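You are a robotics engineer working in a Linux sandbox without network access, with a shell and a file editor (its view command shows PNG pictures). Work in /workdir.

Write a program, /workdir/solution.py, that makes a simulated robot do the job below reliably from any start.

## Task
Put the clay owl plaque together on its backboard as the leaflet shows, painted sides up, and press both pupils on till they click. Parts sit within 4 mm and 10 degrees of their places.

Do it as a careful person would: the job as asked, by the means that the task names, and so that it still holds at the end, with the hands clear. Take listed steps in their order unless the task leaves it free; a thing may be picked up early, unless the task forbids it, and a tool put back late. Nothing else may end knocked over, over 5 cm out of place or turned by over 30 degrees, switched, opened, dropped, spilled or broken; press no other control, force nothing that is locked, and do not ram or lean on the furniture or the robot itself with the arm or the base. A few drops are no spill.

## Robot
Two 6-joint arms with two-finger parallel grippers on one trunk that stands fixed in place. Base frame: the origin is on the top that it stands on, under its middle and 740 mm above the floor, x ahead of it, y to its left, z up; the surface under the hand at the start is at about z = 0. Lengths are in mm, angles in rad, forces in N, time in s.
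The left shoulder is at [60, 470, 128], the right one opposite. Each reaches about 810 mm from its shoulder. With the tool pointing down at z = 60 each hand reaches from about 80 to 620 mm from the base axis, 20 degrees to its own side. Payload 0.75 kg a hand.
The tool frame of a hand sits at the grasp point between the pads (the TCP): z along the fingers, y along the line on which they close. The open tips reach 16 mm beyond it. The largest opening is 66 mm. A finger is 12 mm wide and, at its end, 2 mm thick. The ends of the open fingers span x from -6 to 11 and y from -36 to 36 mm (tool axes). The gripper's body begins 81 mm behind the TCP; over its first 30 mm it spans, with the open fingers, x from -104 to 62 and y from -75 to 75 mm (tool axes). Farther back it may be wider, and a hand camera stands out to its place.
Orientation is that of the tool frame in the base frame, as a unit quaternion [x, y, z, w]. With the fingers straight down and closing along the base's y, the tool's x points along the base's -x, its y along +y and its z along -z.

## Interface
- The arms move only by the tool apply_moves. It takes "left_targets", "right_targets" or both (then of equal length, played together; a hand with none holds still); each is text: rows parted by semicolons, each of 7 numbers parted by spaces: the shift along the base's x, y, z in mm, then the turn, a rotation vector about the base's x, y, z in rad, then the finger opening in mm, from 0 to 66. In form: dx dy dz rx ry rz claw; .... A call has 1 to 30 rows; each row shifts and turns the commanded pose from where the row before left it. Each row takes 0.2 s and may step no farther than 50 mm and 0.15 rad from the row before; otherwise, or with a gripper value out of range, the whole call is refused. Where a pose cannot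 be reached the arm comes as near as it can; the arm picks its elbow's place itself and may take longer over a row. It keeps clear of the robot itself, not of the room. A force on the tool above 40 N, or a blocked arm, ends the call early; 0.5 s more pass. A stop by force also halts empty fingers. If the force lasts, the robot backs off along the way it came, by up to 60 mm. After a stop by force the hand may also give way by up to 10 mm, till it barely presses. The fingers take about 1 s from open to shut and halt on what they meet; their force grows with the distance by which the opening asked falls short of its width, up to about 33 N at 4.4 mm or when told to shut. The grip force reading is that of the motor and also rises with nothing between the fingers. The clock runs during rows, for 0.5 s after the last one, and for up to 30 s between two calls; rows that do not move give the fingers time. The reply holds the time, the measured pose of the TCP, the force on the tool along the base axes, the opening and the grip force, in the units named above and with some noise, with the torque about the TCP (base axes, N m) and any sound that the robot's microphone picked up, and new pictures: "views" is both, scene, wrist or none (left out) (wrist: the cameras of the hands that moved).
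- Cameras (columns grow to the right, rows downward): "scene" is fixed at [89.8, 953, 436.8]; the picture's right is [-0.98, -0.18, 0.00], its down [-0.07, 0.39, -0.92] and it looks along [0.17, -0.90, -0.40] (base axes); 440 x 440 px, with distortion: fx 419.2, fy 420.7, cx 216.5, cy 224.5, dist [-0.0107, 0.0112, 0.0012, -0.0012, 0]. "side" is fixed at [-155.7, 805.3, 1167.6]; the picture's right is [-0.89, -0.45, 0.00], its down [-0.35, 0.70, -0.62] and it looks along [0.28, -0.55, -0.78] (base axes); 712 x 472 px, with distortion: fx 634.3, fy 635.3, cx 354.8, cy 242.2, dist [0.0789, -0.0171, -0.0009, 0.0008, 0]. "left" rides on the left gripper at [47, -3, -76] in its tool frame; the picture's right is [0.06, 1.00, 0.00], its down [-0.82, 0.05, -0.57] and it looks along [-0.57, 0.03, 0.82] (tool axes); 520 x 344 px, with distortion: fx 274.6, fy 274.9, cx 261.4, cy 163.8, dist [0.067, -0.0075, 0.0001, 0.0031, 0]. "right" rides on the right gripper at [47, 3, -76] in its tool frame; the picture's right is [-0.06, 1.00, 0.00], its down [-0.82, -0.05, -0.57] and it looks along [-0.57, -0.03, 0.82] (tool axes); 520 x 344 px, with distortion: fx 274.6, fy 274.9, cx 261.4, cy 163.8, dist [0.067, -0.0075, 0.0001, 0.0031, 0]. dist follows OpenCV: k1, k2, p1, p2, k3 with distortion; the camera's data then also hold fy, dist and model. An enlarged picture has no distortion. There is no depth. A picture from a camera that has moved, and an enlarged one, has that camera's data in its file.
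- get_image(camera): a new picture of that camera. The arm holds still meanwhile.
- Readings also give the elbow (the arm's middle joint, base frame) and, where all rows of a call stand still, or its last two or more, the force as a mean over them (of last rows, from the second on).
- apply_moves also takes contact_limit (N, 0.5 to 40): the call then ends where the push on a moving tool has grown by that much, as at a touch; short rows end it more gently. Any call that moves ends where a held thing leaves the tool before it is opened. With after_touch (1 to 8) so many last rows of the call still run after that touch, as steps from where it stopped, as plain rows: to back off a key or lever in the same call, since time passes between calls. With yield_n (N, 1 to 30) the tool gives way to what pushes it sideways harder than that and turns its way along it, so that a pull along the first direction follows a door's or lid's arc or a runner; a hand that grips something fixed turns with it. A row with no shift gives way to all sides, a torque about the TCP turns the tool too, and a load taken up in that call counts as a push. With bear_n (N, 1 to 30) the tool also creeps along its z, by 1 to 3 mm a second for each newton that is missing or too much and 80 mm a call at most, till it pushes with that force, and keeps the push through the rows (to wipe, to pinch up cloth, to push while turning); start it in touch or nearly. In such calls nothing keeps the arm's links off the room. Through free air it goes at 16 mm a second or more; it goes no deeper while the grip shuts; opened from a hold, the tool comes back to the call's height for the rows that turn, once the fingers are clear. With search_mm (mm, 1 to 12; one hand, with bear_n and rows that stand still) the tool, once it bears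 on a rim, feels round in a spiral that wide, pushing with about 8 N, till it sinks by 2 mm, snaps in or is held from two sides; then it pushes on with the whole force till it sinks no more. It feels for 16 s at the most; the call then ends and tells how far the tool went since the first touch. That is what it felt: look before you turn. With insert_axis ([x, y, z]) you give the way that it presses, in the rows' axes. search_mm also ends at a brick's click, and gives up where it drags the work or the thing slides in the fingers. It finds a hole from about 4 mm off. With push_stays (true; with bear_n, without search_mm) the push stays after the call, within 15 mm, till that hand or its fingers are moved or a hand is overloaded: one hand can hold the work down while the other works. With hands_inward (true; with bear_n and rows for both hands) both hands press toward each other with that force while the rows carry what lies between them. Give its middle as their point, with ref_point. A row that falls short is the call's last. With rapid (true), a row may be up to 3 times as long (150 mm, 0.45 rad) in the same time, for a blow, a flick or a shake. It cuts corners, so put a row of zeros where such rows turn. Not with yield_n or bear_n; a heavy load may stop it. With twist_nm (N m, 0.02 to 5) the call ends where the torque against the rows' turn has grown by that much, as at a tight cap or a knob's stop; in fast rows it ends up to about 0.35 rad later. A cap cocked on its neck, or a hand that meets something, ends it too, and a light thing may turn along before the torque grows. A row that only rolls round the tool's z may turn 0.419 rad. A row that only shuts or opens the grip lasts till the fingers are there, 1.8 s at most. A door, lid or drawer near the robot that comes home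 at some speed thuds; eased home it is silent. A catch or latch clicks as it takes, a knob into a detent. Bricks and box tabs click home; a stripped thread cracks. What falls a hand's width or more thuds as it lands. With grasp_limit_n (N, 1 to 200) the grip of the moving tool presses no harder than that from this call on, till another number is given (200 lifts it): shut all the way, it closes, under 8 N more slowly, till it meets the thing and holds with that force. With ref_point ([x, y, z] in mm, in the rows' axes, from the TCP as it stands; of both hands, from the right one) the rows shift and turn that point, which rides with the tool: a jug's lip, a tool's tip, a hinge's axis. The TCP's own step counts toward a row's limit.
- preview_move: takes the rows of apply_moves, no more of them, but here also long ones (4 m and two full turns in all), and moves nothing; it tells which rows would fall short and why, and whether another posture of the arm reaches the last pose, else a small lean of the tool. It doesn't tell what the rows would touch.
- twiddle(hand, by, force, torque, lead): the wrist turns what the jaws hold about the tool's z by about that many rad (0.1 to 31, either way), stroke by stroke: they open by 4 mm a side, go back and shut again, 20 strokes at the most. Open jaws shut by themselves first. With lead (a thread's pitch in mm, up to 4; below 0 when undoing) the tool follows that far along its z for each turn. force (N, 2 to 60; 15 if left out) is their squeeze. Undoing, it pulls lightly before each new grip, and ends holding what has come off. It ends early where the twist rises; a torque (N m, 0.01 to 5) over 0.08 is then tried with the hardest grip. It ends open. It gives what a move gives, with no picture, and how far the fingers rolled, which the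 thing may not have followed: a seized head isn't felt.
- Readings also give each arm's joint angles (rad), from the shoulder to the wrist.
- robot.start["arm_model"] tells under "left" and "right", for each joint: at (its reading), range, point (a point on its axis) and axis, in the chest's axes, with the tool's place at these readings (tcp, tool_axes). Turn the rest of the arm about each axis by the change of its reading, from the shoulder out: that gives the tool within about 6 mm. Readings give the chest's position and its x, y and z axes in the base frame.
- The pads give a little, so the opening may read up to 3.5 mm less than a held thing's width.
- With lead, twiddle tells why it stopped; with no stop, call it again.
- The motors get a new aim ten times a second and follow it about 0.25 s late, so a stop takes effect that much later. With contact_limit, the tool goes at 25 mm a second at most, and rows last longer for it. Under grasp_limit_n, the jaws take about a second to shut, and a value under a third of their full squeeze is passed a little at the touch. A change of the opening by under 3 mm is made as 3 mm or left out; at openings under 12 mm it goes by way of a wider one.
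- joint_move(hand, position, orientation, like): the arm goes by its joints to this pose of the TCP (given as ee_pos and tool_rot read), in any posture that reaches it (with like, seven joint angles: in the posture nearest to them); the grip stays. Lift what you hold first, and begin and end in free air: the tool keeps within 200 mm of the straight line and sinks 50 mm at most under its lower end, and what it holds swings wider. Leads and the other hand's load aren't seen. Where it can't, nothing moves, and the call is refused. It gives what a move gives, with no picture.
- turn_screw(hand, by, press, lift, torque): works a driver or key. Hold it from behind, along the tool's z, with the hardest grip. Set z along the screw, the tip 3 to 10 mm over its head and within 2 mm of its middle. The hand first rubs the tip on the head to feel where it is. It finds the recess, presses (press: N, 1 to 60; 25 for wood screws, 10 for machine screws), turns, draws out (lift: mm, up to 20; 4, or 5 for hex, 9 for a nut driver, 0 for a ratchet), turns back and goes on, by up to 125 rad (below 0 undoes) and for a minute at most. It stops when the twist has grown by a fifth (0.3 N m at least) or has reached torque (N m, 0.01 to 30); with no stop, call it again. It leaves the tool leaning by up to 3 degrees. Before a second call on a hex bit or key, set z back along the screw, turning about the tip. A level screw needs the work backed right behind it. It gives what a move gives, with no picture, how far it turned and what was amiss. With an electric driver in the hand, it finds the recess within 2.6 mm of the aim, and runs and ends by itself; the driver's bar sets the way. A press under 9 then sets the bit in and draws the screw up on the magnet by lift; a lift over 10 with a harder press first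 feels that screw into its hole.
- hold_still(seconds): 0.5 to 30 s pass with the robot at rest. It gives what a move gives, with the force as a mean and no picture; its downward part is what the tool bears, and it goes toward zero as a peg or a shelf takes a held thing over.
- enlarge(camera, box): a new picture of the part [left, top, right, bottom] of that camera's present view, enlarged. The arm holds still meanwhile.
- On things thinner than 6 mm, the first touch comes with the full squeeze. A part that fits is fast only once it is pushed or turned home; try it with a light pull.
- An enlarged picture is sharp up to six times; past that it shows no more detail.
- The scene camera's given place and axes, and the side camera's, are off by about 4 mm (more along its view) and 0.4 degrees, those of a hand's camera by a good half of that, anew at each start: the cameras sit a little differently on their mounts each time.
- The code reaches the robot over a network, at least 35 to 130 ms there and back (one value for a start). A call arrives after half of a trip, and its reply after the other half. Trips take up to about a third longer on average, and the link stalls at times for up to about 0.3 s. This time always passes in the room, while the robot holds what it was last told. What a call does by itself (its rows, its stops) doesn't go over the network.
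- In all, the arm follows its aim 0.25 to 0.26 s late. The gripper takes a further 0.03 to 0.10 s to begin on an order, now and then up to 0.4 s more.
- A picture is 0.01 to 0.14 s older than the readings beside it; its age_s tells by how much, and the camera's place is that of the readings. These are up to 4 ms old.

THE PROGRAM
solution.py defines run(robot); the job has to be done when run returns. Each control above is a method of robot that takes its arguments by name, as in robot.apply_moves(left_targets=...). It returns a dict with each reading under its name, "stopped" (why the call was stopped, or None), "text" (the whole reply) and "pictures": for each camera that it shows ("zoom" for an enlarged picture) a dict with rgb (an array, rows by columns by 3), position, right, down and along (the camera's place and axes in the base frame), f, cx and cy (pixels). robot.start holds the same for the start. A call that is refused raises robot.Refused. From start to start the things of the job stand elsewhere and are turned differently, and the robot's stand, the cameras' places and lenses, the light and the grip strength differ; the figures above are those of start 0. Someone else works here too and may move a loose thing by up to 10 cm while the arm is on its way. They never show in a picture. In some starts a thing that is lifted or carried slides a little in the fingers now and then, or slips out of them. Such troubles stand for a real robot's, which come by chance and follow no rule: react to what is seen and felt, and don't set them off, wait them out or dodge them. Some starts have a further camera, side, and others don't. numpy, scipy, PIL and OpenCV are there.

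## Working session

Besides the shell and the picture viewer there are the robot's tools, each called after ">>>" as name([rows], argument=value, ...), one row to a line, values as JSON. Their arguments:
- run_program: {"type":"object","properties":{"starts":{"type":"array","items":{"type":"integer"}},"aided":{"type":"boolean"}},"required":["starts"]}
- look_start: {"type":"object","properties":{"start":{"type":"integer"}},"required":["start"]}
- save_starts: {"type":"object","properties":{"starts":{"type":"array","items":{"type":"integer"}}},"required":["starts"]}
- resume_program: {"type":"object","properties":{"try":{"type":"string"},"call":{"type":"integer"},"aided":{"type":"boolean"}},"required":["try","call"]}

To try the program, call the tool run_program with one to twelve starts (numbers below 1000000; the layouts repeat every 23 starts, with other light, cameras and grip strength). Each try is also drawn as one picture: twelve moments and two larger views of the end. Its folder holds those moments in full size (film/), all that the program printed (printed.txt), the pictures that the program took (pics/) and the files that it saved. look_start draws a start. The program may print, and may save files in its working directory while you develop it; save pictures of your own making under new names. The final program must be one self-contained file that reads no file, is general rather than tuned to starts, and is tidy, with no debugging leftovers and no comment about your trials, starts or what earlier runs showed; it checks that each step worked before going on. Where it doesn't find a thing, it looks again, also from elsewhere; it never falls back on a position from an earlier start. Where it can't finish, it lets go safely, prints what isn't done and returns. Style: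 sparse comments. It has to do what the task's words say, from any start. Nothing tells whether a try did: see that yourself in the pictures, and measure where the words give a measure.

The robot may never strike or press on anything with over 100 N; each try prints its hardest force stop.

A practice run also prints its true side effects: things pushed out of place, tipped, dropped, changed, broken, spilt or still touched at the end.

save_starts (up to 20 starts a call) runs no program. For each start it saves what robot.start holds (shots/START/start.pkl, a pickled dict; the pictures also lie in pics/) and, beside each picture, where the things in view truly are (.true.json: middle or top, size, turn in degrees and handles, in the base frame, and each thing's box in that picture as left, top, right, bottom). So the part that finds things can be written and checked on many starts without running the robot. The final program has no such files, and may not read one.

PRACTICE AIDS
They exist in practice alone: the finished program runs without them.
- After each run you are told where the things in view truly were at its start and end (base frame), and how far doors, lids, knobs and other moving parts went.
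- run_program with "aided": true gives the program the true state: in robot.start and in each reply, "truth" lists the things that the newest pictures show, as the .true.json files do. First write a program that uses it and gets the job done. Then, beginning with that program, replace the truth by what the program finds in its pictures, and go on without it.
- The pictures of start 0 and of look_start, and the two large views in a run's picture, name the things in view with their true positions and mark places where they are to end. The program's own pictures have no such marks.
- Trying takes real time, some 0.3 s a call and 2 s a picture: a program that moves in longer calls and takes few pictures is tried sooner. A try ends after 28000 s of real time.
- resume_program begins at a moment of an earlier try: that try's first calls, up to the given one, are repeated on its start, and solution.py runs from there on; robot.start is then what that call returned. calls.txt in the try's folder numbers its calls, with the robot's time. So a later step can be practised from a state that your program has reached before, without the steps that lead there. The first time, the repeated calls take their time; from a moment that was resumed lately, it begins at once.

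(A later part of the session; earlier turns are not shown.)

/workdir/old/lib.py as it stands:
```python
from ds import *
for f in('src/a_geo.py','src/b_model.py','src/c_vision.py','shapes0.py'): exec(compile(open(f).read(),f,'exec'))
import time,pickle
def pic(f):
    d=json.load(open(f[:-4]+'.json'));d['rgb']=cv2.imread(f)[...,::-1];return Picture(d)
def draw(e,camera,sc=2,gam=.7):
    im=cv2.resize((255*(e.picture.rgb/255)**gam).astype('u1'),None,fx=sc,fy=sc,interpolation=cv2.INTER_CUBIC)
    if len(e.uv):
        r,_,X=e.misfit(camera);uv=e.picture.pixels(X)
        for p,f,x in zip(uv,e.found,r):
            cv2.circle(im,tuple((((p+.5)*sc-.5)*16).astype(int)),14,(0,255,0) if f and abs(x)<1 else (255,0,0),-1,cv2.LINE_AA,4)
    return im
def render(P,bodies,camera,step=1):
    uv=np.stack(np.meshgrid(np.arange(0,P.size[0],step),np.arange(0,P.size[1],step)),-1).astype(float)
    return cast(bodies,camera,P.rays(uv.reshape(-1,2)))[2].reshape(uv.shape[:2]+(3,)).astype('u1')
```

>>> run_program(starts=[39,40,42,43,44,45])

```text
start 39: the program ran to its end; ended at 1436 s after 863 calls; force stops 0; side effects: none; picture: runs/038_start39/film.png
truly, at the start (base frame, mm): plaque backboard middle [365.0, -62.0, 26.0], turned 89.0 degrees; long breast piece middle [279.0, 106.0, 5.0], turned -99.0 degrees; medium breast piece middle [556.0, 256.0, 5.0], turned 142.0 degrees; short breast piece middle [369.0, -476.0, 5.0], turned -76.0 degrees; long left wing middle [205.0, 265.0, 5.0], turned -107.0 degrees; medium left wing middle [87.0, 132.0, 5.0], turned 44.0 degrees; short left wing middle [193.0, 392.0, 5.0], turned 0.0 degrees; long right wing middle [133.0, 16.0, 5.0], turned -1.0 degrees; medium right wing middle [366.0, -266.0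, 5.0], turned -138.0 degrees; short right wing middle [484.0, -416.0, 5.0], turned -94.0 degrees; owl head middle [409.0, 166.0, 5.0], turned -98.0 degrees; owl face middle [235.0, -260.0, 10.0], turned -25.0 degrees; owl beak middle [184.0, -43.0, 7.0], turned -153.0 degrees; eye ring middle [184.0, -156.0, 5.0], turned 42.0 degrees; eye ring middle [530.0, -492.0, 5.0], turned 89.0 degrees; clay branch middle [400.0, 396.0, 10.0], turned 28.0 degrees
truly, at the end (base frame, mm): plaque backboard middle [363.0, -60.0, 26.0], turned 90.0 degrees; long breast piece middle [383.0, -61.0, 19.0], turned 90.0 degrees; medium breast piece middle [363.0, -61.0, 29.0], turned 90.0 degrees; short breast piece middle [345.0, -61.0, 39.0], turned 90.0 degrees; long left wing middle [373.0, -114.0, 19.0], turned 86.0 degrees; medium left wing middle [359.0, -113.0, 29.0], turned 89.0 degrees; short left wing middle [344.0, -113.0, 39.0], turned 90.0 degrees; long right wing middle [373.0, -6.0, 19.0], turned 94.0 degrees; medium right wing middle [358.0, -8.0, 29.0], turned 92.0 degrees; short right wing middle [344.0, -8.0, 39.0], turned 90.0 degrees; owl head middle [278.0, -60.0, 19.0], turned 90.0 degrees; owl face middle [288.0, -61.0, 34.0], turned 90.0 degrees; owl beak middle [303.0, -61.0, 41.0], turned 88.0 degrees; eye ring middle [284.0, -37.0, 39.0], turned 132.0 degrees; eye ring middle [284.0, -85.0, 39.0], turned 178.0 degrees; clay branch middle [457.0, -60.0, 24.0], turned 90.0 degrees
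The owl is put together and both pupils have clicked.

start 40: the program ran to its end; ended at 1274 s after 768 calls; force stops 0; side effects: none; picture: runs/038_start40/film.png
truly, at the start (base frame, mm): plaque backboard middle [348.0, -67.0, 26.0], turned -91.0 degrees; long breast piece middle [249.0, 126.0, 5.0], turned -89.0 degrees; medium breast piece middle [377.0, 103.0, 5.0], turned -94.0 degrees; short breast piece middle [577.0, -421.0, 5.0], turned -86.0 degrees; long left wing middle [248.0, 424.0, 5.0], turned 16.0 degrees; medium left wing middle [215.0, 298.0, 5.0], turned 7.0 degrees; short left wing middle [104.0, 18.0, 5.0], turned 26.0 degrees; long right wing middle [365.0, -447.0, 5.0], turned 22.0 degrees; medium right wing middle [137.0, -187.0, 5.0], turned 142.0 degrees; short right wing middle [136.0, -96.0, 5.0], turned -179.0 degrees; owl head middle [491.0, 242.0, 5.0], turned 79.0 degrees; owl face middle [355.0, -326.0, 10.0], turned 175.0 degrees; owl beak middle [154.0, -380.0, 7.0], turned 82.0 degrees; eye ring middle [230.0, -294.0, 5.0], turned -161.0 degrees; clay branch middle [357.0, 311.0, 10.0], turned -107.0 degrees; owl foot middle [520.0, -204.0, 5.0], turned 9.0 degrees
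truly, at the end (base frame, mm): plaque backboard middle [349.0, -67.0, 26.0], turned -91.0 degrees; long breast piece middle [329.0, -68.0, 19.0], turned -89.0 degrees; medium breast piece middle [349.0, -67.0, 29.0], turned -90.0 degrees; short breast piece middle [368.0, -68.0, 39.0], turned -89.0 degrees; long left wing middle [340.0, -13.0, 19.0], turned -94.0 degrees; medium left wing middle [355.0, -14.0, 29.0], turned -94.0 degrees; short left wing middle [369.0, -15.0, 39.0], turned -91.0 degrees; long right wing middle [339.0, -121.0, 19.0], turned -87.0 degrees; medium right wing middle [353.0, -119.0, 29.0], turned -91.0 degrees; short right wing middle [367.0, -119.0, 39.0], turned -90.0 degrees; owl head middle [435.0, -68.0, 19.0], turned -90.0 degrees; owl face middle [425.0, -68.0, 34.0], turned -90.0 degrees; owl beak middle [410.0, -67.0, 41.0], turned -90.0 degrees; eye ring middle [427.0, -92.0, 39.0], turned 148.0 degrees; eye ring middle [428.0, -44.0, 39.0], turned -111.0 degrees; clay branch middle [255.0, -66.0, 24.0], turned -91.0 degrees
The owl is put together and both pupils have clicked.

start 42: the program ran to its end; ended at 1257 s after 738 calls; force stops 0; side effects: none; picture: runs/038_start42/film.png
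truly, at the start (base frame, mm): plaque backboard middle [335.0, 40.0, 26.0], turned -90.0 degrees; long breast piece middle [230.0, 219.0, 5.0], turned -59.0 degrees; medium breast piece middle [462.0, 207.0, 5.0], turned 84.0 degrees; short breast piece middle [338.0, -118.0, 5.0], turned 140.0 degrees; long left wing middle [162.0, 350.0, 5.0], turned 133.0 degrees; medium left wing middle [247.0, 532.0, 5.0], turned -138.0 degrees; short left wing middle [338.0, 219.0, 5.0], turned -173.0 degrees; long right wing middle [227.0, -157.0, 5.0], turned 146.0 degrees; medium right wing middle [560.0, -279.0, 5.0], turned -41.0 degrees; short right wing middle [347.0, -335.0, 5.0], turned -10.0 degrees; owl head middle [491.0, 362.0, 5.0], turned -126.0 degrees; owl face middle [472.0, -109.0, 10.0], turned 177.0 degrees; owl beak middle [365.0, -218.0, 7.0], turned -133.0 degrees; eye ring middle [382.0, -440.0, 5.0], turned 29.0 degrees; eye ring middle [120.0, -120.0, 5.0], turned 47.0 degrees; clay branch middle [355.0, 380.0, 10.0], turned -81.0 degrees
truly, at the end (base frame, mm): plaque backboard middle [335.0, 40.0, 26.0], turned -90.0 degrees; long breast piece middle [316.0, 39.0, 19.0], turned -89.0 degrees; medium breast piece middle [336.0, 39.0, 29.0], turned -90.0 degrees; short breast piece middle [354.0, 39.0, 39.0], turned -90.0 degrees; long left wing middle [326.0, 94.0, 19.0], turned -94.0 degrees; medium left wing middle [341.0, 93.0, 29.0], turned -91.0 degrees; short left wing middle [355.0, 91.0, 39.0], turned -90.0 degrees; long right wing middle [326.0, -14.0, 19.0], turned -86.0 degrees; medium right wing middle [341.0, -13.0, 29.0], turned -89.0 degrees; short right wing middle [354.0, -12.0, 39.0], turned -90.0 degrees; owl head middle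 [420.0, 40.0, 19.0], turned -90.0 degrees; owl face middle [411.0, 39.0, 34.0], turned -90.0 degrees; owl beak middle [396.0, 39.0, 41.0], turned -90.0 degrees; eye ring middle [414.0, 63.0, 39.0], turned -161.0 degrees; eye ring middle [415.0, 16.0, 39.0], turned 65.0 degrees; clay branch middle [242.0, 40.0, 24.0], turned -90.0 degrees
The owl is put together and both pupils have clicked.

start 43: the program ran to its end; ended at 1292 s after 764 calls; force stops 0; side effects: none; picture: runs/038_start43/film.png
truly, at the start (base frame, mm): plaque backboard middle [311.0, 36.0, 26.0], turned -89.0 degrees; long breast piece middle [297.0, 193.0, 5.0], turned -79.0 degrees; medium breast piece middle [459.0, 235.0, 5.0], turned -84.0 degrees; short breast piece middle [418.0, -142.0, 5.0], turned 94.0 degrees; long left wing middle [271.0, 522.0, 5.0], turned 69.0 degrees; medium left wing middle [278.0, 321.0, 5.0], turned 140.0 degrees; short left wing middle [45.0, 91.0, 5.0], turned 164.0 degrees; long right wing middle [304.0, -131.0, 5.0], turned -87.0 degrees; medium right wing middle [573.0, -417.0, 5.0], turned 81.0 degrees; short right wing middle [299.0, -292.0, 5.0], turned -161.0 degrees; owl head middle [511.0, 390.0, 5.0], turned 135.0 degrees; owl face middle [551.0, -276.0, 10.0], turned 9.0 degrees; owl beak middle [474.0, -175.0, 7.0], turned 158.0 degrees; eye ring middle [159.0, -106.0, 5.0], turned 11.0 degrees; eye ring middle [409.0, -262.0, 5.0], turned 15.0 degrees; clay branch middle [365.0, 352.0, 10.0], turned -94.0 degrees
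truly, at the end (base frame, mm): plaque backboard middle [311.0, 39.0, 26.0], turned -88.0 degrees; long breast piece middle [291.0, 38.0, 19.0], turned -88.0 degrees; medium breast piece middle [310.0, 38.0, 29.0], turned -87.0 degrees; short breast piece middle [329.0, 38.0, 39.0], turned -89.0 degrees; long left wing middle [300.0, 92.0, 19.0], turned -92.0 degrees; medium left wing middle [315.0, 91.0, 29.0], turned -88.0 degrees; short left wing middle [329.0, 90.0, 39.0], turned -88.0 degrees; long right wing middle [303.0, -16.0, 19.0], turned -85.0 degrees; medium right wing middle [318.0, -14.0, 29.0], turned -87.0 degrees; short right wing middle [331.0, -13.0, 39.0], turned -88.0 degrees; owl head middle [396.0, 41.0, 19.0], turned -88.0 degrees; owl face middle [386.0, 41.0, 34.0], turned -88.0 degrees; owl beak middle [371.0, 40.0, 41.0], turned -88.0 degrees; eye ring middle [390.0, 17.0, 39.0], turned 41.0 degrees; eye ring middle [389.0, 65.0, 39.0], turned -131.0 degrees; clay branch middle [217.0, 35.0, 24.0], turned -88.0 degrees
The owl is put together and both pupils have clicked.

start 44: the program ran to its end; ended at 1159 s after 706 calls; force stops 0; side effects: none; picture: runs/038_start44/film.png
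truly, at the start (base frame, mm): plaque backboard middle [333.0, 50.0, 26.0], turned -88.0 degrees; long breast piece middle [255.0, 202.0, 5.0], turned -87.0 degrees; medium breast piece middle [446.0, 198.0, 5.0], turned -87.0 degrees; short breast piece middle [258.0, -397.0, 5.0], turned 127.0 degrees; long left wing middle [265.0, 485.0, 5.0], turned 107.0 degrees; medium left wing middle [203.0, 396.0, 5.0], turned 57.0 degrees; short left wing middle [285.0, 294.0, 5.0], turned 3.0 degrees; long right wing middle [285.0, -167.0, 5.0], turned -81.0 degrees; medium right wing middle [401.0, -134.0, 5.0], turned -45.0 degrees; short right wing middle [607.0, -284.0, 5.0], turned -142.0 degrees; owl head middle [553.0, 341.0, 5.0], turned 24.0 degrees; owl face middle [406.0, -303.0, 10.0], turned -5.0 degrees; owl beak middle [326.0, -110.0, 7.0], turned -97.0 degrees; eye ring middle [184.0, -200.0, 5.0], turned 71.0 degrees; eye ring middle [249.0, -286.0, 5.0], turned -4.0 degrees; clay branch middle [372.0, 349.0, 10.0], turned -94.0 degrees
truly, at the end (base frame, mm): plaque backboard middle [333.0, 52.0, 26.0], turned -88.0 degrees; long breast piece middle [314.0, 51.0, 19.0], turned -88.0 degrees; medium breast piece middle [332.0, 52.0, 29.0], turned -88.0 degrees; short breast piece middle [351.0, 52.0, 39.0], turned -89.0 degrees; long left wing middle [321.0, 105.0, 19.0], turned -91.0 degrees; medium left wing middle [336.0, 105.0, 29.0], turned -91.0 degrees; short left wing middle [350.0, 105.0, 39.0], turned -88.0 degrees; long right wing middle [326.0, -3.0, 19.0], turned -84.0 degrees; medium right wing middle [340.0, -1.0, 29.0], turned -87.0 degrees; short right wing middle [355.0, 1.0, 39.0], turned -88.0 degrees; owl head middle [418.0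, 55.0, 19.0], turned -88.0 degrees; owl face middle [408.0, 55.0, 34.0], turned -88.0 degrees; owl beak middle [393.0, 54.0, 41.0], turned -88.0 degrees; eye ring middle [413.0, 32.0, 39.0], turned -28.0 degrees; eye ring middle [411.0, 79.0, 39.0], turned -116.0 degrees; clay branch middle [239.0, 47.0, 24.0], turned -88.0 degrees
The owl is put together and both pupils have clicked.

start 45: the program ran to its end; ended at 1291 s after 746 calls; force stops 0; side effects: none; picture: runs/038_start45/film.png
truly, at the start (base frame, mm): plaque backboard middle [335.0, 40.0, 26.0], turned -90.0 degrees; long breast piece middle [371.0, 199.0, 5.0], turned 97.0 degrees; medium breast piece middle [494.0, 225.0, 5.0], turned -173.0 degrees; short breast piece middle [316.0, -435.0, 5.0], turned -11.0 degrees; long left wing middle [303.0, 547.0, 5.0], turned 31.0 degrees; medium left wing middle [267.0, 360.0, 5.0], turned 100.0 degrees; short left wing middle [151.0, 305.0, 5.0], turned -111.0 degrees; long right wing middle [128.0, -49.0, 5.0], turned -77.0 degrees; medium right wing middle [166.0, -353.0, 5.0], turned 7.0 degrees; short right wing middle [506.0, -360.0, 5.0], turned 47.0 degrees; owl head middle [523.0, 373.0, 5.0], turned -127.0 degrees; owl face middle [370.0, -171.0, 10.0], turned -89.0 degrees; owl beak middle [61.0, -208.0, 7.0], turned 97.0 degrees; eye ring middle [323.0, -262.0, 5.0], turned 28.0 degrees; eye ring middle [503.0, -108.0, 5.0], turned -91.0 degrees; clay branch middle [349.0, 344.0, 10.0], turned -89.0 degrees
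truly, at the end (base frame, mm): plaque backboard middle [335.0, 40.0, 26.0], turned -90.0 degrees; long breast piece middle [315.0, 40.0, 19.0], turned -89.0 degrees; medium breast piece middle [334.0, 40.0, 29.0], turned -91.0 degrees; short breast piece middle [353.0, 40.0, 39.0], turned -90.0 degrees; long left wing middle [325.0, 94.0, 19.0], turned -93.0 degrees; medium left wing middle [340.0, 93.0, 29.0], turned -93.0 degrees; short left wing middle [354.0, 93.0, 39.0], turned -90.0 degrees; long right wing middle [325.0, -14.0, 19.0], turned -86.0 degrees; medium right wing middle [340.0, -13.0, 29.0], turned -86.0 degrees; short right wing middle [354.0, -11.0, 39.0], turned -90.0 degrees; owl head middle [420.0, 40.0, 19.0], turned -90.0 degrees; owl face middle [410.0, 40.0, 34.0], turned -90.0 degrees; owl beak middle [395.0, 40.0, 41.0], turned -89.0 degrees; eye ring middle [414.0, 65.0, 39.0], turned -48.0 degrees; eye ring middle [414.0, 16.0, 39.0], turned -29.0 degrees; clay branch middle [241.0, 40.0, 24.0], turned -90.0 degrees
The owl is put together and both pupils have clicked.
```

```bash
cd /workdir; cat endv.py; python3 endv.py runs/038_start39 runs/038_start40 runs/038_start42 && cp tmp/a.png tmp/a1.png; python3 endv.py runs/038_start43 runs/038_start44 runs/038_start45 && cp tmp/a.png tmp/a2.png; head -5 runs/038_start39/calls.txt; ls runs/038_start39; cat hd.py
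```

```text
import sys,glob,cv2,numpy as np
sys.path.insert(0,'/workdir/src');from mont import mont
ims=[]
for d in sys.argv[1:]:
    fs=sorted(glob.glob(d+'/pics/*.png'),key=lambda f:int(f.split('/')[-1].split('_')[0]))[-3:]
    for f in fs:
        im=cv2.imread(f)[...,::-1];im=(255*(im/255)**.75).astype('u1').copy();cv2.putText(im,d.split('/')[-1],(4,14),0,.5,(255,255,0));ims.append(im)
mont(ims,'tmp/a.png',3)
1 1.2 s joint_move
2 3.7 s apply_moves
3 4.5 s joint_move
4 8.8 s apply_moves
5 9.6 s apply_moves
calls.txt
film
film.png
pics
printed.txt
solution.py
import sys;sys.path.insert(0,'src')
from kin import *
for d in sys.argv[1:]:
    print(d,[(n,r['heard']) for n,name,kw,r,t in loadlog(d) if r.get('heard')])
```

View /workdir/tmp/a1.png

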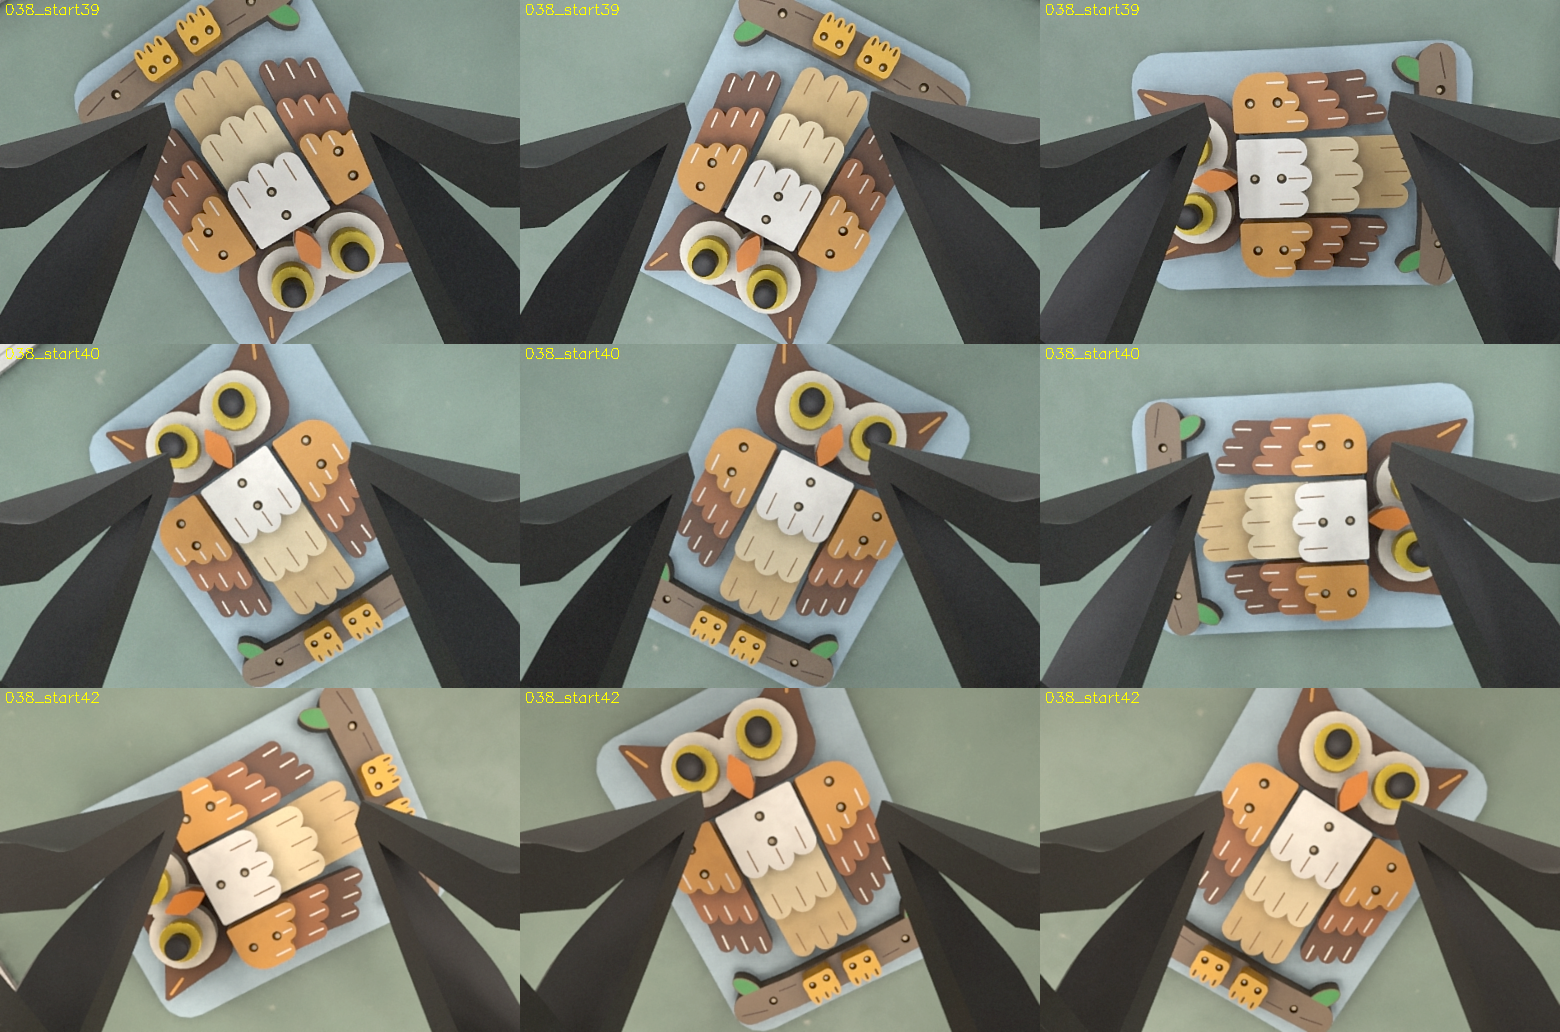

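View /workdir/tmp/a2.png

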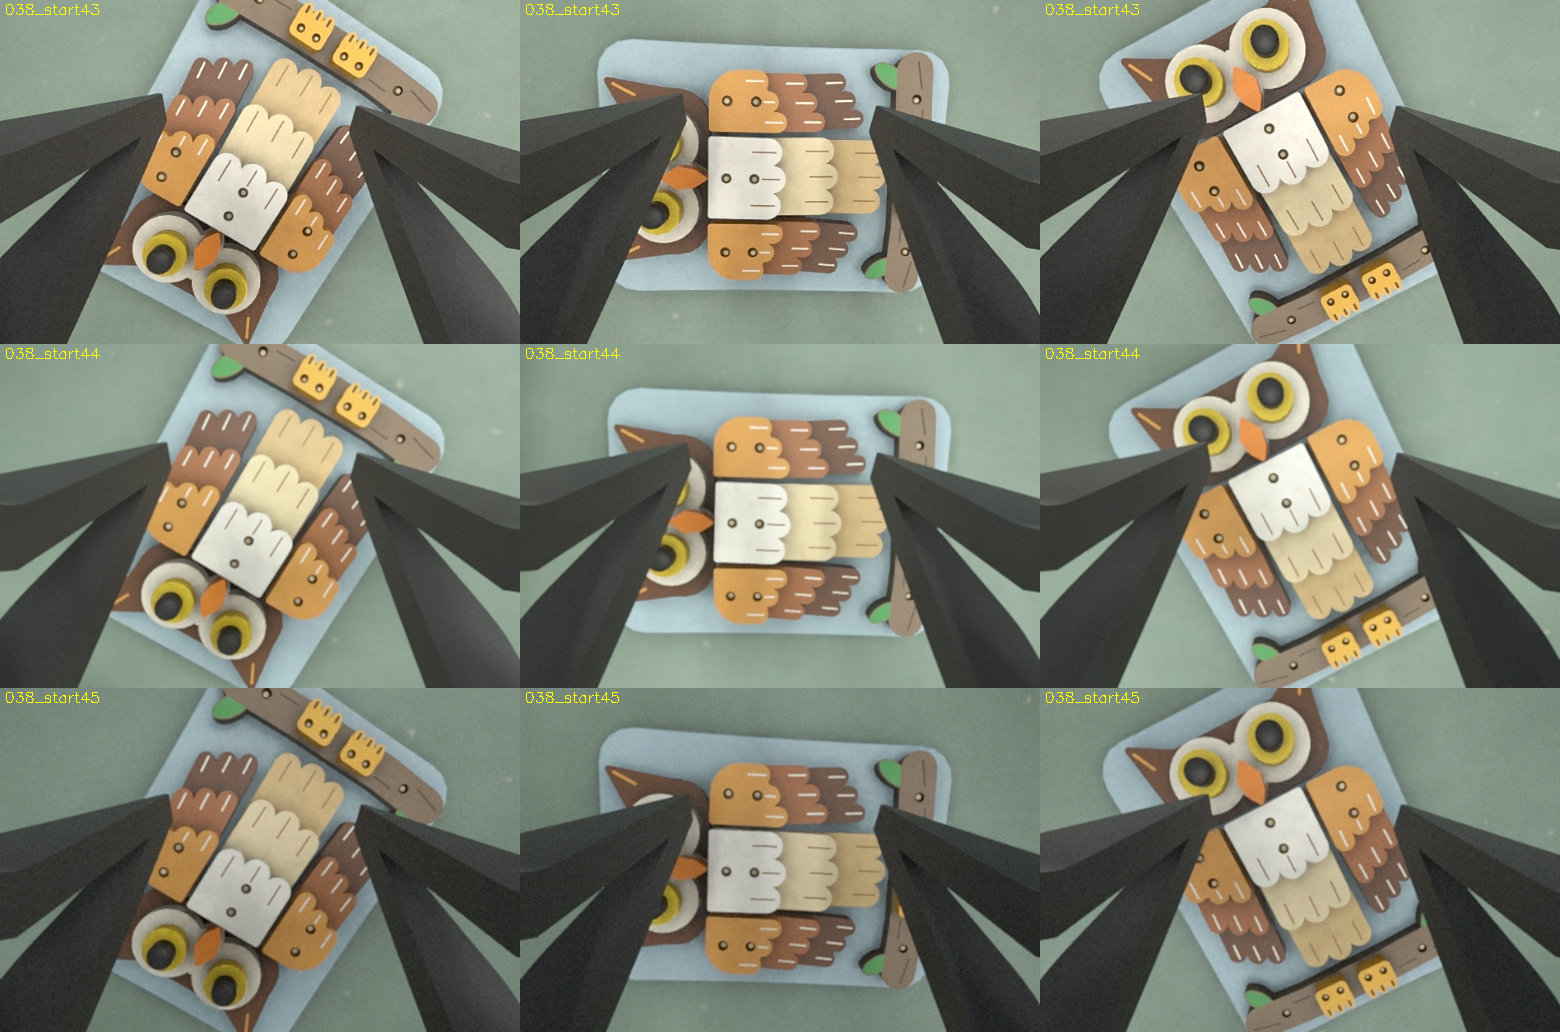

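>>> run_program(starts=[55,56,57,64,70,71,72,73])

```text
start 55: the program ran to its end; ended at 1241 s after 723 calls; force stops 0; side effects: none; picture: runs/039_start55/film.png
truly, at the start (base frame, mm): plaque backboard middle [336.0, 45.0, 26.0], turned -88.0 degrees; long breast piece middle [279.0, 205.0, 5.0], turned -88.0 degrees; medium breast piece middle [412.0, 199.0, 5.0], turned -89.0 degrees; short breast piece middle [321.0, -325.0, 5.0], turned -16.0 degrees; long left wing middle [305.0, 429.0, 5.0], turned -165.0 degrees; medium left wing middle [299.0, 301.0, 5.0], turned 54.0 degrees; short left wing middle [115.0, 279.0, 5.0], turned 50.0 degrees; long right wing middle [241.0, -285.0, 5.0], turned -179.0 degrees; medium right wing middle [254.0, -95.0, 5.0], turned -94.0 degrees; short right wing middle [546.0, -301.0, 5.0], turned -42.0 degrees; owl head middle [568.0, 353.0, 5.0], turned 54.0 degrees; owl face middle [373.0, -135.0, 10.0], turned 0.0 degrees; owl beak middle [146.0, -60.0, 7.0], turned 42.0 degrees; eye ring middle [517.0, -423.0, 5.0], turned -95.0 degrees; eye ring middle [114.0, -135.0, 5.0], turned -114.0 degrees; clay branch middle [414.0, 345.0, 10.0], turned -83.0 degrees
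truly, at the end (base frame, mm): plaque backboard middle [336.0, 45.0, 26.0], turned -88.0 degrees; long breast piece middle [317.0, 44.0, 19.0], turned -88.0 degrees; medium breast piece middle [335.0, 46.0, 29.0], turned -89.0 degrees; short breast piece middle [355.0, 46.0, 39.0], turned -88.0 degrees; long left wing middle [325.0, 99.0, 19.0], turned -92.0 degrees; medium left wing middle [339.0, 98.0, 29.0], turned -90.0 degrees; short left wing middle [353.0, 97.0, 39.0], turned -89.0 degrees; long right wing middle [328.0, -9.0, 19.0], turned -84.0 degrees; medium right wing middle [343.0, -7.0, 29.0], turned -88.0 degrees; short right wing middle [357.0, -6.0, 39.0], turned -88.0 degrees; owl head middle [421.0, 47.0, 19.0], turned -88.0 degrees; owl face middle [412.0, 48.0, 34.0], turned -88.0 degrees; owl beak middle [396.0, 48.0, 41.0], turned -88.0 degrees; eye ring middle [415.0, 72.0, 39.0], turned -32.0 degrees; eye ring middle [416.0, 24.0, 39.0], turned -111.0 degrees; clay branch middle [242.0, 42.0, 24.0], turned -88.0 degrees
The owl is put together and both pupils have clicked.

start 56: the program ran to its end; ended at 1178 s after 714 calls; force stops 0; side effects: none; picture: runs/039_start56/film.png
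truly, at the start (base frame, mm): plaque backboard middle [345.0, -13.0, 26.0], turned -95.0 degrees; long breast piece middle [53.0, 176.0, 5.0], turned -144.0 degrees; medium breast piece middle [329.0, 156.0, 5.0], turned -91.0 degrees; short breast piece middle [467.0, -486.0, 5.0], turned -6.0 degrees; long left wing middle [122.0, 322.0, 5.0], turned -93.0 degrees; medium left wing middle [182.0, 173.0, 5.0], turned 0.0 degrees; short left wing middle [239.0, 424.0, 5.0], turned 126.0 degrees; long right wing middle [107.0, -210.0, 5.0], turned 90.0 degrees; medium right wing middle [160.0, -358.0, 5.0], turned -95.0 degrees; short right wing middle [309.0, -459.0, 5.0], turned 16.0 degrees; owl head middle [472.0, 304.0, 5.0], turned 95.0 degrees; owl face middle [461.0, -254.0, 10.0], turned -109.0 degrees; owl beak middle [518.0, -154.0, 7.0], turned -158.0 degrees; eye ring middle [302.0, -329.0, 5.0], turned 35.0 degrees; eye ring middle [455.0, -161.0, 5.0], turned 61.0 degrees; clay branch middle [360.0, 346.0, 10.0], turned -76.0 degrees
truly, at the end (base frame, mm): plaque backboard middle [345.0, -13.0, 26.0], turned -95.0 degrees; long breast piece middle [325.0, -12.0, 19.0], turned -94.0 degrees; medium breast piece middle [344.0, -13.0, 29.0], turned -95.0 degrees; short breast piece middle [362.0, -15.0, 39.0], turned -95.0 degrees; long left wing middle [340.0, 42.0, 19.0], turned -99.0 degrees; medium left wing middle [355.0, 40.0, 29.0], turned -99.0 degrees; short left wing middle [368.0, 38.0, 39.0], turned -97.0 degrees; long right wing middle [330.0, -65.0, 19.0], turned -92.0 degrees; medium right wing middle [345.0, -65.0, 29.0], turned -94.0 degrees; short right wing middle [359.0, -66.0, 39.0], turned -95.0 degrees; owl head middle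 [429.0, -20.0, 19.0], turned -95.0 degrees; owl face middle [420.0, -20.0, 34.0], turned -96.0 degrees; owl beak middle [405.0, -18.0, 41.0], turned -95.0 degrees; eye ring middle [425.0, 4.0, 39.0], turned 93.0 degrees; eye ring middle [421.0, -44.0, 39.0], turned 130.0 degrees; clay branch middle [251.0, -4.0, 24.0], turned -95.0 degrees
The owl is put together and both pupils have clicked.

start 57: the program ran to its end; ended at 1309 s after 781 calls; force stops 0; side effects: none; picture: runs/039_start57/film.png
truly, at the start (base frame, mm): plaque backboard middle [308.0, -56.0, 26.0], turned -88.0 degrees; long breast piece middle [278.0, 97.0, 5.0], turned -90.0 degrees; medium breast piece middle [416.0, 98.0, 5.0], turned -86.0 degrees; short breast piece middle [347.0, -237.0, 5.0], turned -87.0 degrees; long left wing middle [116.0, 284.0, 5.0], turned 45.0 degrees; medium left wing middle [138.0, 111.0, 5.0], turned 36.0 degrees; short left wing middle [244.0, 175.0, 5.0], turned -2.0 degrees; long right wing middle [170.0, -232.0, 5.0], turned -120.0 degrees; medium right wing middle [215.0, -447.0, 5.0], turned -178.0 degrees; short right wing middle [198.0, -342.0, 5.0], turned 62.0 degrees; owl head middle [555.0, 297.0, 5.0], turned 173.0 degrees; owl face middle [457.0, -326.0, 10.0], turned -89.0 degrees; owl beak middle [500.0, -239.0, 7.0], turned 2.0 degrees; eye ring middle [402.0, -424.0, 5.0], turned -143.0 degrees; eye ring middle [591.0, -383.0, 5.0], turned 103.0 degrees; clay branch middle [319.0, 251.0, 10.0], turned -176.0 degrees
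truly, at the end (base frame, mm): plaque backboard middle [308.0, -55.0, 26.0], turned -88.0 degrees; long breast piece middle [288.0, -55.0, 19.0], turned -89.0 degrees; medium breast piece middle [307.0, -55.0, 29.0], turned -89.0 degrees; short breast piece middle [326.0, -55.0, 39.0], turned -88.0 degrees; long left wing middle [297.0, -2.0, 19.0], turned -92.0 degrees; medium left wing middle [312.0, -2.0, 29.0], turned -92.0 degrees; short left wing middle [325.0, -2.0, 39.0], turned -88.0 degrees; long right wing middle [300.0, -110.0, 19.0], turned -85.0 degrees; medium right wing middle [315.0, -108.0, 29.0], turned -85.0 degrees; short right wing middle [328.0, -107.0, 39.0], turned -88.0 degrees; owl head middle [393.0, -53.0, 19.0], turned -88.0 degrees; owl face middle [383.0, -53.0, 34.0], turned -89.0 degrees; owl beak middle [369.0, -53.0, 41.0], turned -89.0 degrees; eye ring middle [387.0, -78.0, 39.0], turned 131.0 degrees; eye ring middle [386.0, -29.0, 39.0], turned 139.0 degrees; clay branch middle [214.0, -59.0, 24.0], turned -88.0 degrees
The owl is put together and both pupils have clicked.

start 64: the program ran to its end; ended at 1282 s after 724 calls; force stops 0; side effects: none; picture: runs/039_start64/film.png
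truly, at the start (base frame, mm): plaque backboard middle [309.0, 44.0, 26.0], turned -84.0 degrees; long breast piece middle [228.0, 197.0, 5.0], turned -90.0 degrees; medium breast piece middle [92.0, 89.0, 5.0], turned 28.0 degrees; short breast piece middle [123.0, -159.0, 5.0], turned -75.0 degrees; long left wing middle [240.0, 517.0, 5.0], turned 58.0 degrees; medium left wing middle [172.0, 364.0, 5.0], turned 152.0 degrees; short left wing middle [365.0, 228.0, 5.0], turned -110.0 degrees; long right wing middle [236.0, -150.0, 5.0], turned -151.0 degrees; medium right wing middle [47.0, -283.0, 5.0], turned -158.0 degrees; short right wing middle [346.0, -448.0, 5.0], turned -24.0 degrees; owl head middle [484.0, 372.0, 5.0], turned 87.0 degrees; owl face middle [362.0, -144.0, 10.0], turned 76.0 degrees; owl beak middle [449.0, -278.0, 7.0], turned 72.0 degrees; eye ring middle [274.0, -305.0, 5.0], turned 107.0 degrees; eye ring middle [148.0, -293.0, 5.0], turned -169.0 degrees; clay branch middle [384.0, 368.0, 10.0], turned -103.0 degrees
truly, at the end (base frame, mm): plaque backboard middle [308.0, 46.0, 26.0], turned -84.0 degrees; long breast piece middle [288.0, 44.0, 19.0], turned -83.0 degrees; medium breast piece middle [307.0, 47.0, 29.0], turned -83.0 degrees; short breast piece middle [326.0, 48.0, 39.0], turned -84.0 degrees; long left wing middle [292.0, 99.0, 19.0], turned -87.0 degrees; medium left wing middle [307.0, 100.0, 29.0], turned -87.0 degrees; short left wing middle [321.0, 100.0, 39.0], turned -84.0 degrees; long right wing middle [304.0, -8.0, 19.0], turned -80.0 degrees; medium right wing middle [319.0, -6.0, 29.0], turned -81.0 degrees; short right wing middle [333.0, -3.0, 39.0], turned -84.0 degrees; owl head middle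 [392.0, 56.0, 19.0], turned -84.0 degrees; owl face middle [383.0, 55.0, 34.0], turned -84.0 degrees; owl beak middle [368.0, 53.0, 41.0], turned -84.0 degrees; eye ring middle [389.0, 31.0, 39.0], turned 3.0 degrees; eye ring middle [383.0, 79.0, 39.0], turned 95.0 degrees; clay branch middle [214.0, 35.0, 24.0], turned -83.0 degrees
The owl is put together and both pupils have clicked.

start 70: the program ran to its end; ended at 1225 s after 720 calls; force stops 0; side effects: none; picture: runs/039_start70/film.png
truly, at the start (base frame, mm): plaque backboard middle [335.0, -10.0, 26.0], turned -90.0 degrees; long breast piece middle [244.0, 157.0, 5.0], turned -94.0 degrees; medium breast piece middle [509.0, 222.0, 5.0], turned -177.0 degrees; short breast piece middle [524.0, -424.0, 5.0], turned 39.0 degrees; long left wing middle [269.0, 381.0, 5.0], turned 26.0 degrees; medium left wing middle [288.0, 251.0, 5.0], turned -168.0 degrees; short left wing middle [145.0, -84.0, 5.0], turned 0.0 degrees; long right wing middle [232.0, -171.0, 5.0], turned -91.0 degrees; medium right wing middle [368.0, -167.0, 5.0], turned -78.0 degrees; short right wing middle [159.0, -277.0, 5.0], turned 15.0 degrees; owl head middle [544.0, 367.0, 5.0], turned -135.0 degrees; owl face middle [446.0, -300.0, 10.0], turned -32.0 degrees; owl beak middle [241.0, -325.0, 7.0], turned -72.0 degrees; eye ring middle [298.0, -235.0, 5.0], turned -22.0 degrees; eye ring middle [336.0, -375.0, 5.0], turned 161.0 degrees; clay branch middle [392.0, 333.0, 10.0], turned -97.0 degrees
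truly, at the end (base frame, mm): plaque backboard middle [335.0, -10.0, 26.0], turned -90.0 degrees; long breast piece middle [315.0, -10.0, 19.0], turned -90.0 degrees; medium breast piece middle [335.0, -10.0, 29.0], turned -91.0 degrees; short breast piece middle [353.0, -11.0, 39.0], turned -90.0 degrees; long left wing middle [326.0, 44.0, 19.0], turned -94.0 degrees; medium left wing middle [341.0, 43.0, 29.0], turned -93.0 degrees; short left wing middle [354.0, 43.0, 39.0], turned -90.0 degrees; long right wing middle [325.0, -64.0, 19.0], turned -86.0 degrees; medium right wing middle [341.0, -63.0, 29.0], turned -87.0 degrees; short right wing middle [354.0, -62.0, 39.0], turned -90.0 degrees; owl head middle [420.0, -10.0, 19.0], turned -90.0 degrees; owl face middle [410.0, -10.0, 34.0], turned -90.0 degrees; owl beak middle [395.0, -10.0, 41.0], turned -89.0 degrees; eye ring middle [414.0, -34.0, 39.0], turned -124.0 degrees; eye ring middle [414.0, 14.0, 39.0], turned -135.0 degrees; clay branch middle [241.0, -10.0, 24.0], turned -90.0 degrees
The owl is put together and both pupils have clicked.

start 71: the program ran to its end; ended at 1283 s after 787 calls; force stops 0; side effects: none; picture: runs/039_start71/film.png
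truly, at the start (base frame, mm): plaque backboard middle [340.0, -53.0, 26.0], turned -89.0 degrees; long breast piece middle [229.0, 133.0, 5.0], turned -89.0 degrees; medium breast piece middle [473.0, 126.0, 5.0], turned 85.0 degrees; short breast piece middle [402.0, -513.0, 5.0], turned -85.0 degrees; long left wing middle [330.0, 435.0, 5.0], turned 120.0 degrees; medium left wing middle [161.0, 252.0, 5.0], turned 122.0 degrees; short left wing middle [359.0, 103.0, 5.0], turned 117.0 degrees; long right wing middle [306.0, -189.0, 5.0], turned -90.0 degrees; medium right wing middle [98.0, -243.0, 5.0], turned 125.0 degrees; short right wing middle [298.0, -384.0, 5.0], turned 149.0 degrees; owl head middle [508.0, 355.0, 5.0], turned -101.0 degrees; owl face middle [465.0, -426.0, 10.0], turned -9.0 degrees; owl beak middle [105.0, -36.0, 7.0], turned -39.0 degrees; eye ring middle [168.0, -337.0, 5.0], turned 74.0 degrees; eye ring middle [430.0, -210.0, 5.0], turned 79.0 degrees; clay branch middle [377.0, 246.0, 10.0], turned -91.0 degrees
truly, at the end (base frame, mm): plaque backboard middle [340.0, -54.0, 26.0], turned -89.0 degrees; long breast piece middle [320.0, -55.0, 19.0], turned -88.0 degrees; medium breast piece middle [339.0, -54.0, 29.0], turned -90.0 degrees; short breast piece middle [358.0, -53.0, 39.0], turned -90.0 degrees; long left wing middle [330.0, 0.0, 19.0], turned -93.0 degrees; medium left wing middle [344.0, -1.0, 29.0], turned -90.0 degrees; short left wing middle [358.0, -2.0, 39.0], turned -91.0 degrees; long right wing middle [331.0, -108.0, 19.0], turned -86.0 degrees; medium right wing middle [346.0, -106.0, 29.0], turned -86.0 degrees; short right wing middle [359.0, -106.0, 39.0], turned -89.0 degrees; owl head middle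 [425.0, -52.0, 19.0], turned -89.0 degrees; owl face middle [415.0, -53.0, 34.0], turned -89.0 degrees; owl beak middle [400.0, -53.0, 41.0], turned -89.0 degrees; eye ring middle [418.0, -29.0, 39.0], turned -39.0 degrees; eye ring middle [419.0, -77.0, 39.0], turned 48.0 degrees; clay branch middle [246.0, -55.0, 24.0], turned -89.0 degrees
The owl is put together and both pupils have clicked.

start 72: the program ran to its end; ended at 1298 s after 760 calls; force stops 0; side effects: none; picture: runs/039_start72/film.png
truly, at the start (base frame, mm): plaque backboard middle [399.0, 44.0, 26.0], turned -95.0 degrees; long breast piece middle [162.0, 78.0, 5.0], turned -93.0 degrees; medium breast piece middle [467.0, 256.0, 5.0], turned -1.0 degrees; short breast piece middle [548.0, -268.0, 5.0], turned -174.0 degrees; long left wing middle [116.0, 210.0, 5.0], turned 164.0 degrees; medium left wing middle [222.0, 404.0, 5.0], turned -174.0 degrees; short left wing middle [236.0, 253.0, 5.0], turned -50.0 degrees; long right wing middle [360.0, -142.0, 5.0], turned -15.0 degrees; medium right wing middle [173.0, -16.0, 5.0], turned 11.0 degrees; short right wing middle [143.0, -300.0, 5.0], turned -73.0 degrees; owl head middle [496.0, 377.0, 5.0], turned -17.0 degrees; owl face middle [462.0, -169.0, 10.0], turned 130.0 degrees; owl beak middle [276.0, -150.0, 7.0], turned -180.0 degrees; eye ring middle [340.0, -266.0, 5.0], turned 94.0 degrees; eye ring middle [338.0, -317.0, 5.0], turned -76.0 degrees; clay branch middle [376.0, 355.0, 10.0], turned -88.0 degrees
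truly, at the end (base frame, mm): plaque backboard middle [401.0, 45.0, 26.0], turned -95.0 degrees; long breast piece middle [381.0, 46.0, 19.0], turned -94.0 degrees; medium breast piece middle [400.0, 46.0, 29.0], turned -97.0 degrees; short breast piece middle [419.0, 43.0, 39.0], turned -95.0 degrees; long left wing middle [395.0, 100.0, 19.0], turned -99.0 degrees; medium left wing middle [411.0, 97.0, 29.0], turned -98.0 degrees; short left wing middle [424.0, 96.0, 39.0], turned -95.0 degrees; long right wing middle [386.0, -7.0, 19.0], turned -93.0 degrees; medium right wing middle [401.0, -8.0, 29.0], turned -92.0 degrees; short right wing middle [415.0, -8.0, 39.0], turned -95.0 degrees; owl head middle [485.0, 37.0, 19.0], turned -95.0 degrees; owl face middle [476.0, 39.0, 34.0], turned -96.0 degrees; owl beak middle [460.0, 41.0, 41.0], turned -96.0 degrees; eye ring middle [477.0, 14.0, 39.0], turned 43.0 degrees; eye ring middle [481.0, 62.0, 39.0], turned 83.0 degrees; clay branch middle [307.0, 53.0, 24.0], turned -95.0 degrees
The owl is put together and both pupils have clicked.

start 73: the program ran to its end; ended at 1337 s after 763 calls; force stops 0; side effects: none; picture: runs/039_start73/film.png
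truly, at the start (base frame, mm): plaque backboard middle [340.0, 41.0, 26.0], turned 90.0 degrees; long breast piece middle [219.0, 213.0, 5.0], turned -111.0 degrees; medium breast piece middle [417.0, 195.0, 5.0], turned -79.0 degrees; short breast piece middle [301.0, -146.0, 5.0], turned 78.0 degrees; long left wing middle [222.0, 465.0, 5.0], turned -79.0 degrees; medium left wing middle [258.0, 347.0, 5.0], turned -88.0 degrees; short left wing middle [75.0, 320.0, 5.0], turned -167.0 degrees; long right wing middle [76.0, -208.0, 5.0], turned 78.0 degrees; medium right wing middle [159.0, -111.0, 5.0], turned 78.0 degrees; short right wing middle [124.0, -288.0, 5.0], turned -131.0 degrees; owl head middle [529.0, 348.0, 5.0], turned -47.0 degrees; owl face middle [370.0, -234.0, 10.0], turned -173.0 degrees; owl beak middle [318.0, -347.0, 7.0], turned -67.0 degrees; eye ring middle [210.0, -299.0, 5.0], turned -75.0 degrees; eye ring middle [236.0, -161.0, 5.0], turned -99.0 degrees; clay branch middle [379.0, 368.0, 10.0], turned -83.0 degrees
truly, at the end (base frame, mm): plaque backboard middle [340.0, 42.0, 26.0], turned 90.0 degrees; long breast piece middle [360.0, 43.0, 19.0], turned 90.0 degrees; medium breast piece middle [340.0, 42.0, 29.0], turned 90.0 degrees; short breast piece middle [322.0, 42.0, 39.0], turned 90.0 degrees; long left wing middle [350.0, -11.0, 19.0], turned 88.0 degrees; medium left wing middle [335.0, -11.0, 29.0], turned 90.0 degrees; short left wing middle [321.0, -9.0, 39.0], turned 90.0 degrees; long right wing middle [350.0, 96.0, 19.0], turned 93.0 degrees; medium right wing middle [335.0, 94.0, 29.0], turned 90.0 degrees; short right wing middle [321.0, 94.0, 39.0], turned 90.0 degrees; owl head middle [255.0, 42.0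, 19.0], turned 90.0 degrees; owl face middle [265.0, 42.0, 34.0], turned 90.0 degrees; owl beak middle [280.0, 41.0, 41.0], turned 90.0 degrees; eye ring middle [262.0, 18.0, 39.0], turned 13.0 degrees; eye ring middle [261.0, 66.0, 39.0], turned 172.0 degrees; clay branch middle [435.0, 41.0, 24.0], turned 90.0 degrees
The owl is put together and both pupils have clicked.
```

```bash
cd /workdir; python3 endv.py runs/039_start55 runs/039_start56 runs/039_start57 runs/039_start64 && cp tmp/a.png tmp/a1.png; python3 endv.py runs/039_start70 runs/039_start71 runs/039_start72 runs/039_start73 && cp tmp/a.png tmp/a2.png; for d in runs/038_* runs/039_*; do echo $d $(ls $d/pics/*.png | wc -l) $(grep -c joint_move $d/calls.txt); done; ls runs/038_start39/pics | head; cat runs/038_start39/pics/$(ls runs/038_start39/pics | grep json | sed -n 20p); cat pc.py
```

```text
runs/038_start39 195 3
runs/038_start40 172 5
runs/038_start42 168 3
runs/038_start43 175 3
runs/038_start44 161 2
runs/038_start45 169 2
runs/039_start55 164 2
runs/039_start56 169 2
runs/039_start57 175 4
runs/039_start64 171 3
runs/039_start70 163 2
runs/039_start71 171 2
runs/039_start72 168 2
runs/039_start73 172 2
000_left.json
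000_left.png
000_right.json
000_right.png
000_scene.json
000_scene.png
000_side.json
000_side.png
006_left.json
006_left.png
{"position": [309.5, 213.7, 339.7], "right": [-0.0831, 0.9965, 0.0115], "down": [0.9649, 0.0776, 0.2507], "along": [0.2489, 0.0319, -0.968], "f": 274.6, "cx": 261.4, "cy": 163.8, "fy": 274.9, "dist": [0.067, -0.0075, 0.0001, 0.0031, 0], "model": "radial", "age_s": 0.028}# pc.py cols scale RUN:call... : plain pictures at or after these calls
from lib import *
ims=[];C={}
for a in sys.argv[3:]:
    d,n=a.split(':');L=C.setdefault(d,None) or replay('runs/'+d);C[d]=L
    e=next(e for e in L[int(n):] if e[3]['pictures']);im=imread(list(e[3]['pictures'].values())[0]['file']);s=float(sys.argv[2])
    im=cv2.resize((255*(im/255)**.75).astype('u1'),None,fx=s,fy=s,interpolation=cv2.INTER_AREA if s<1 else cv2.INTER_CUBIC);cv2.putText(im,f'{d} {e[0]}',(4,14),0,.45,(255,255,0));ims.append(im)
mont(ims,'tmp/a.png',int(sys.argv[1]))
```

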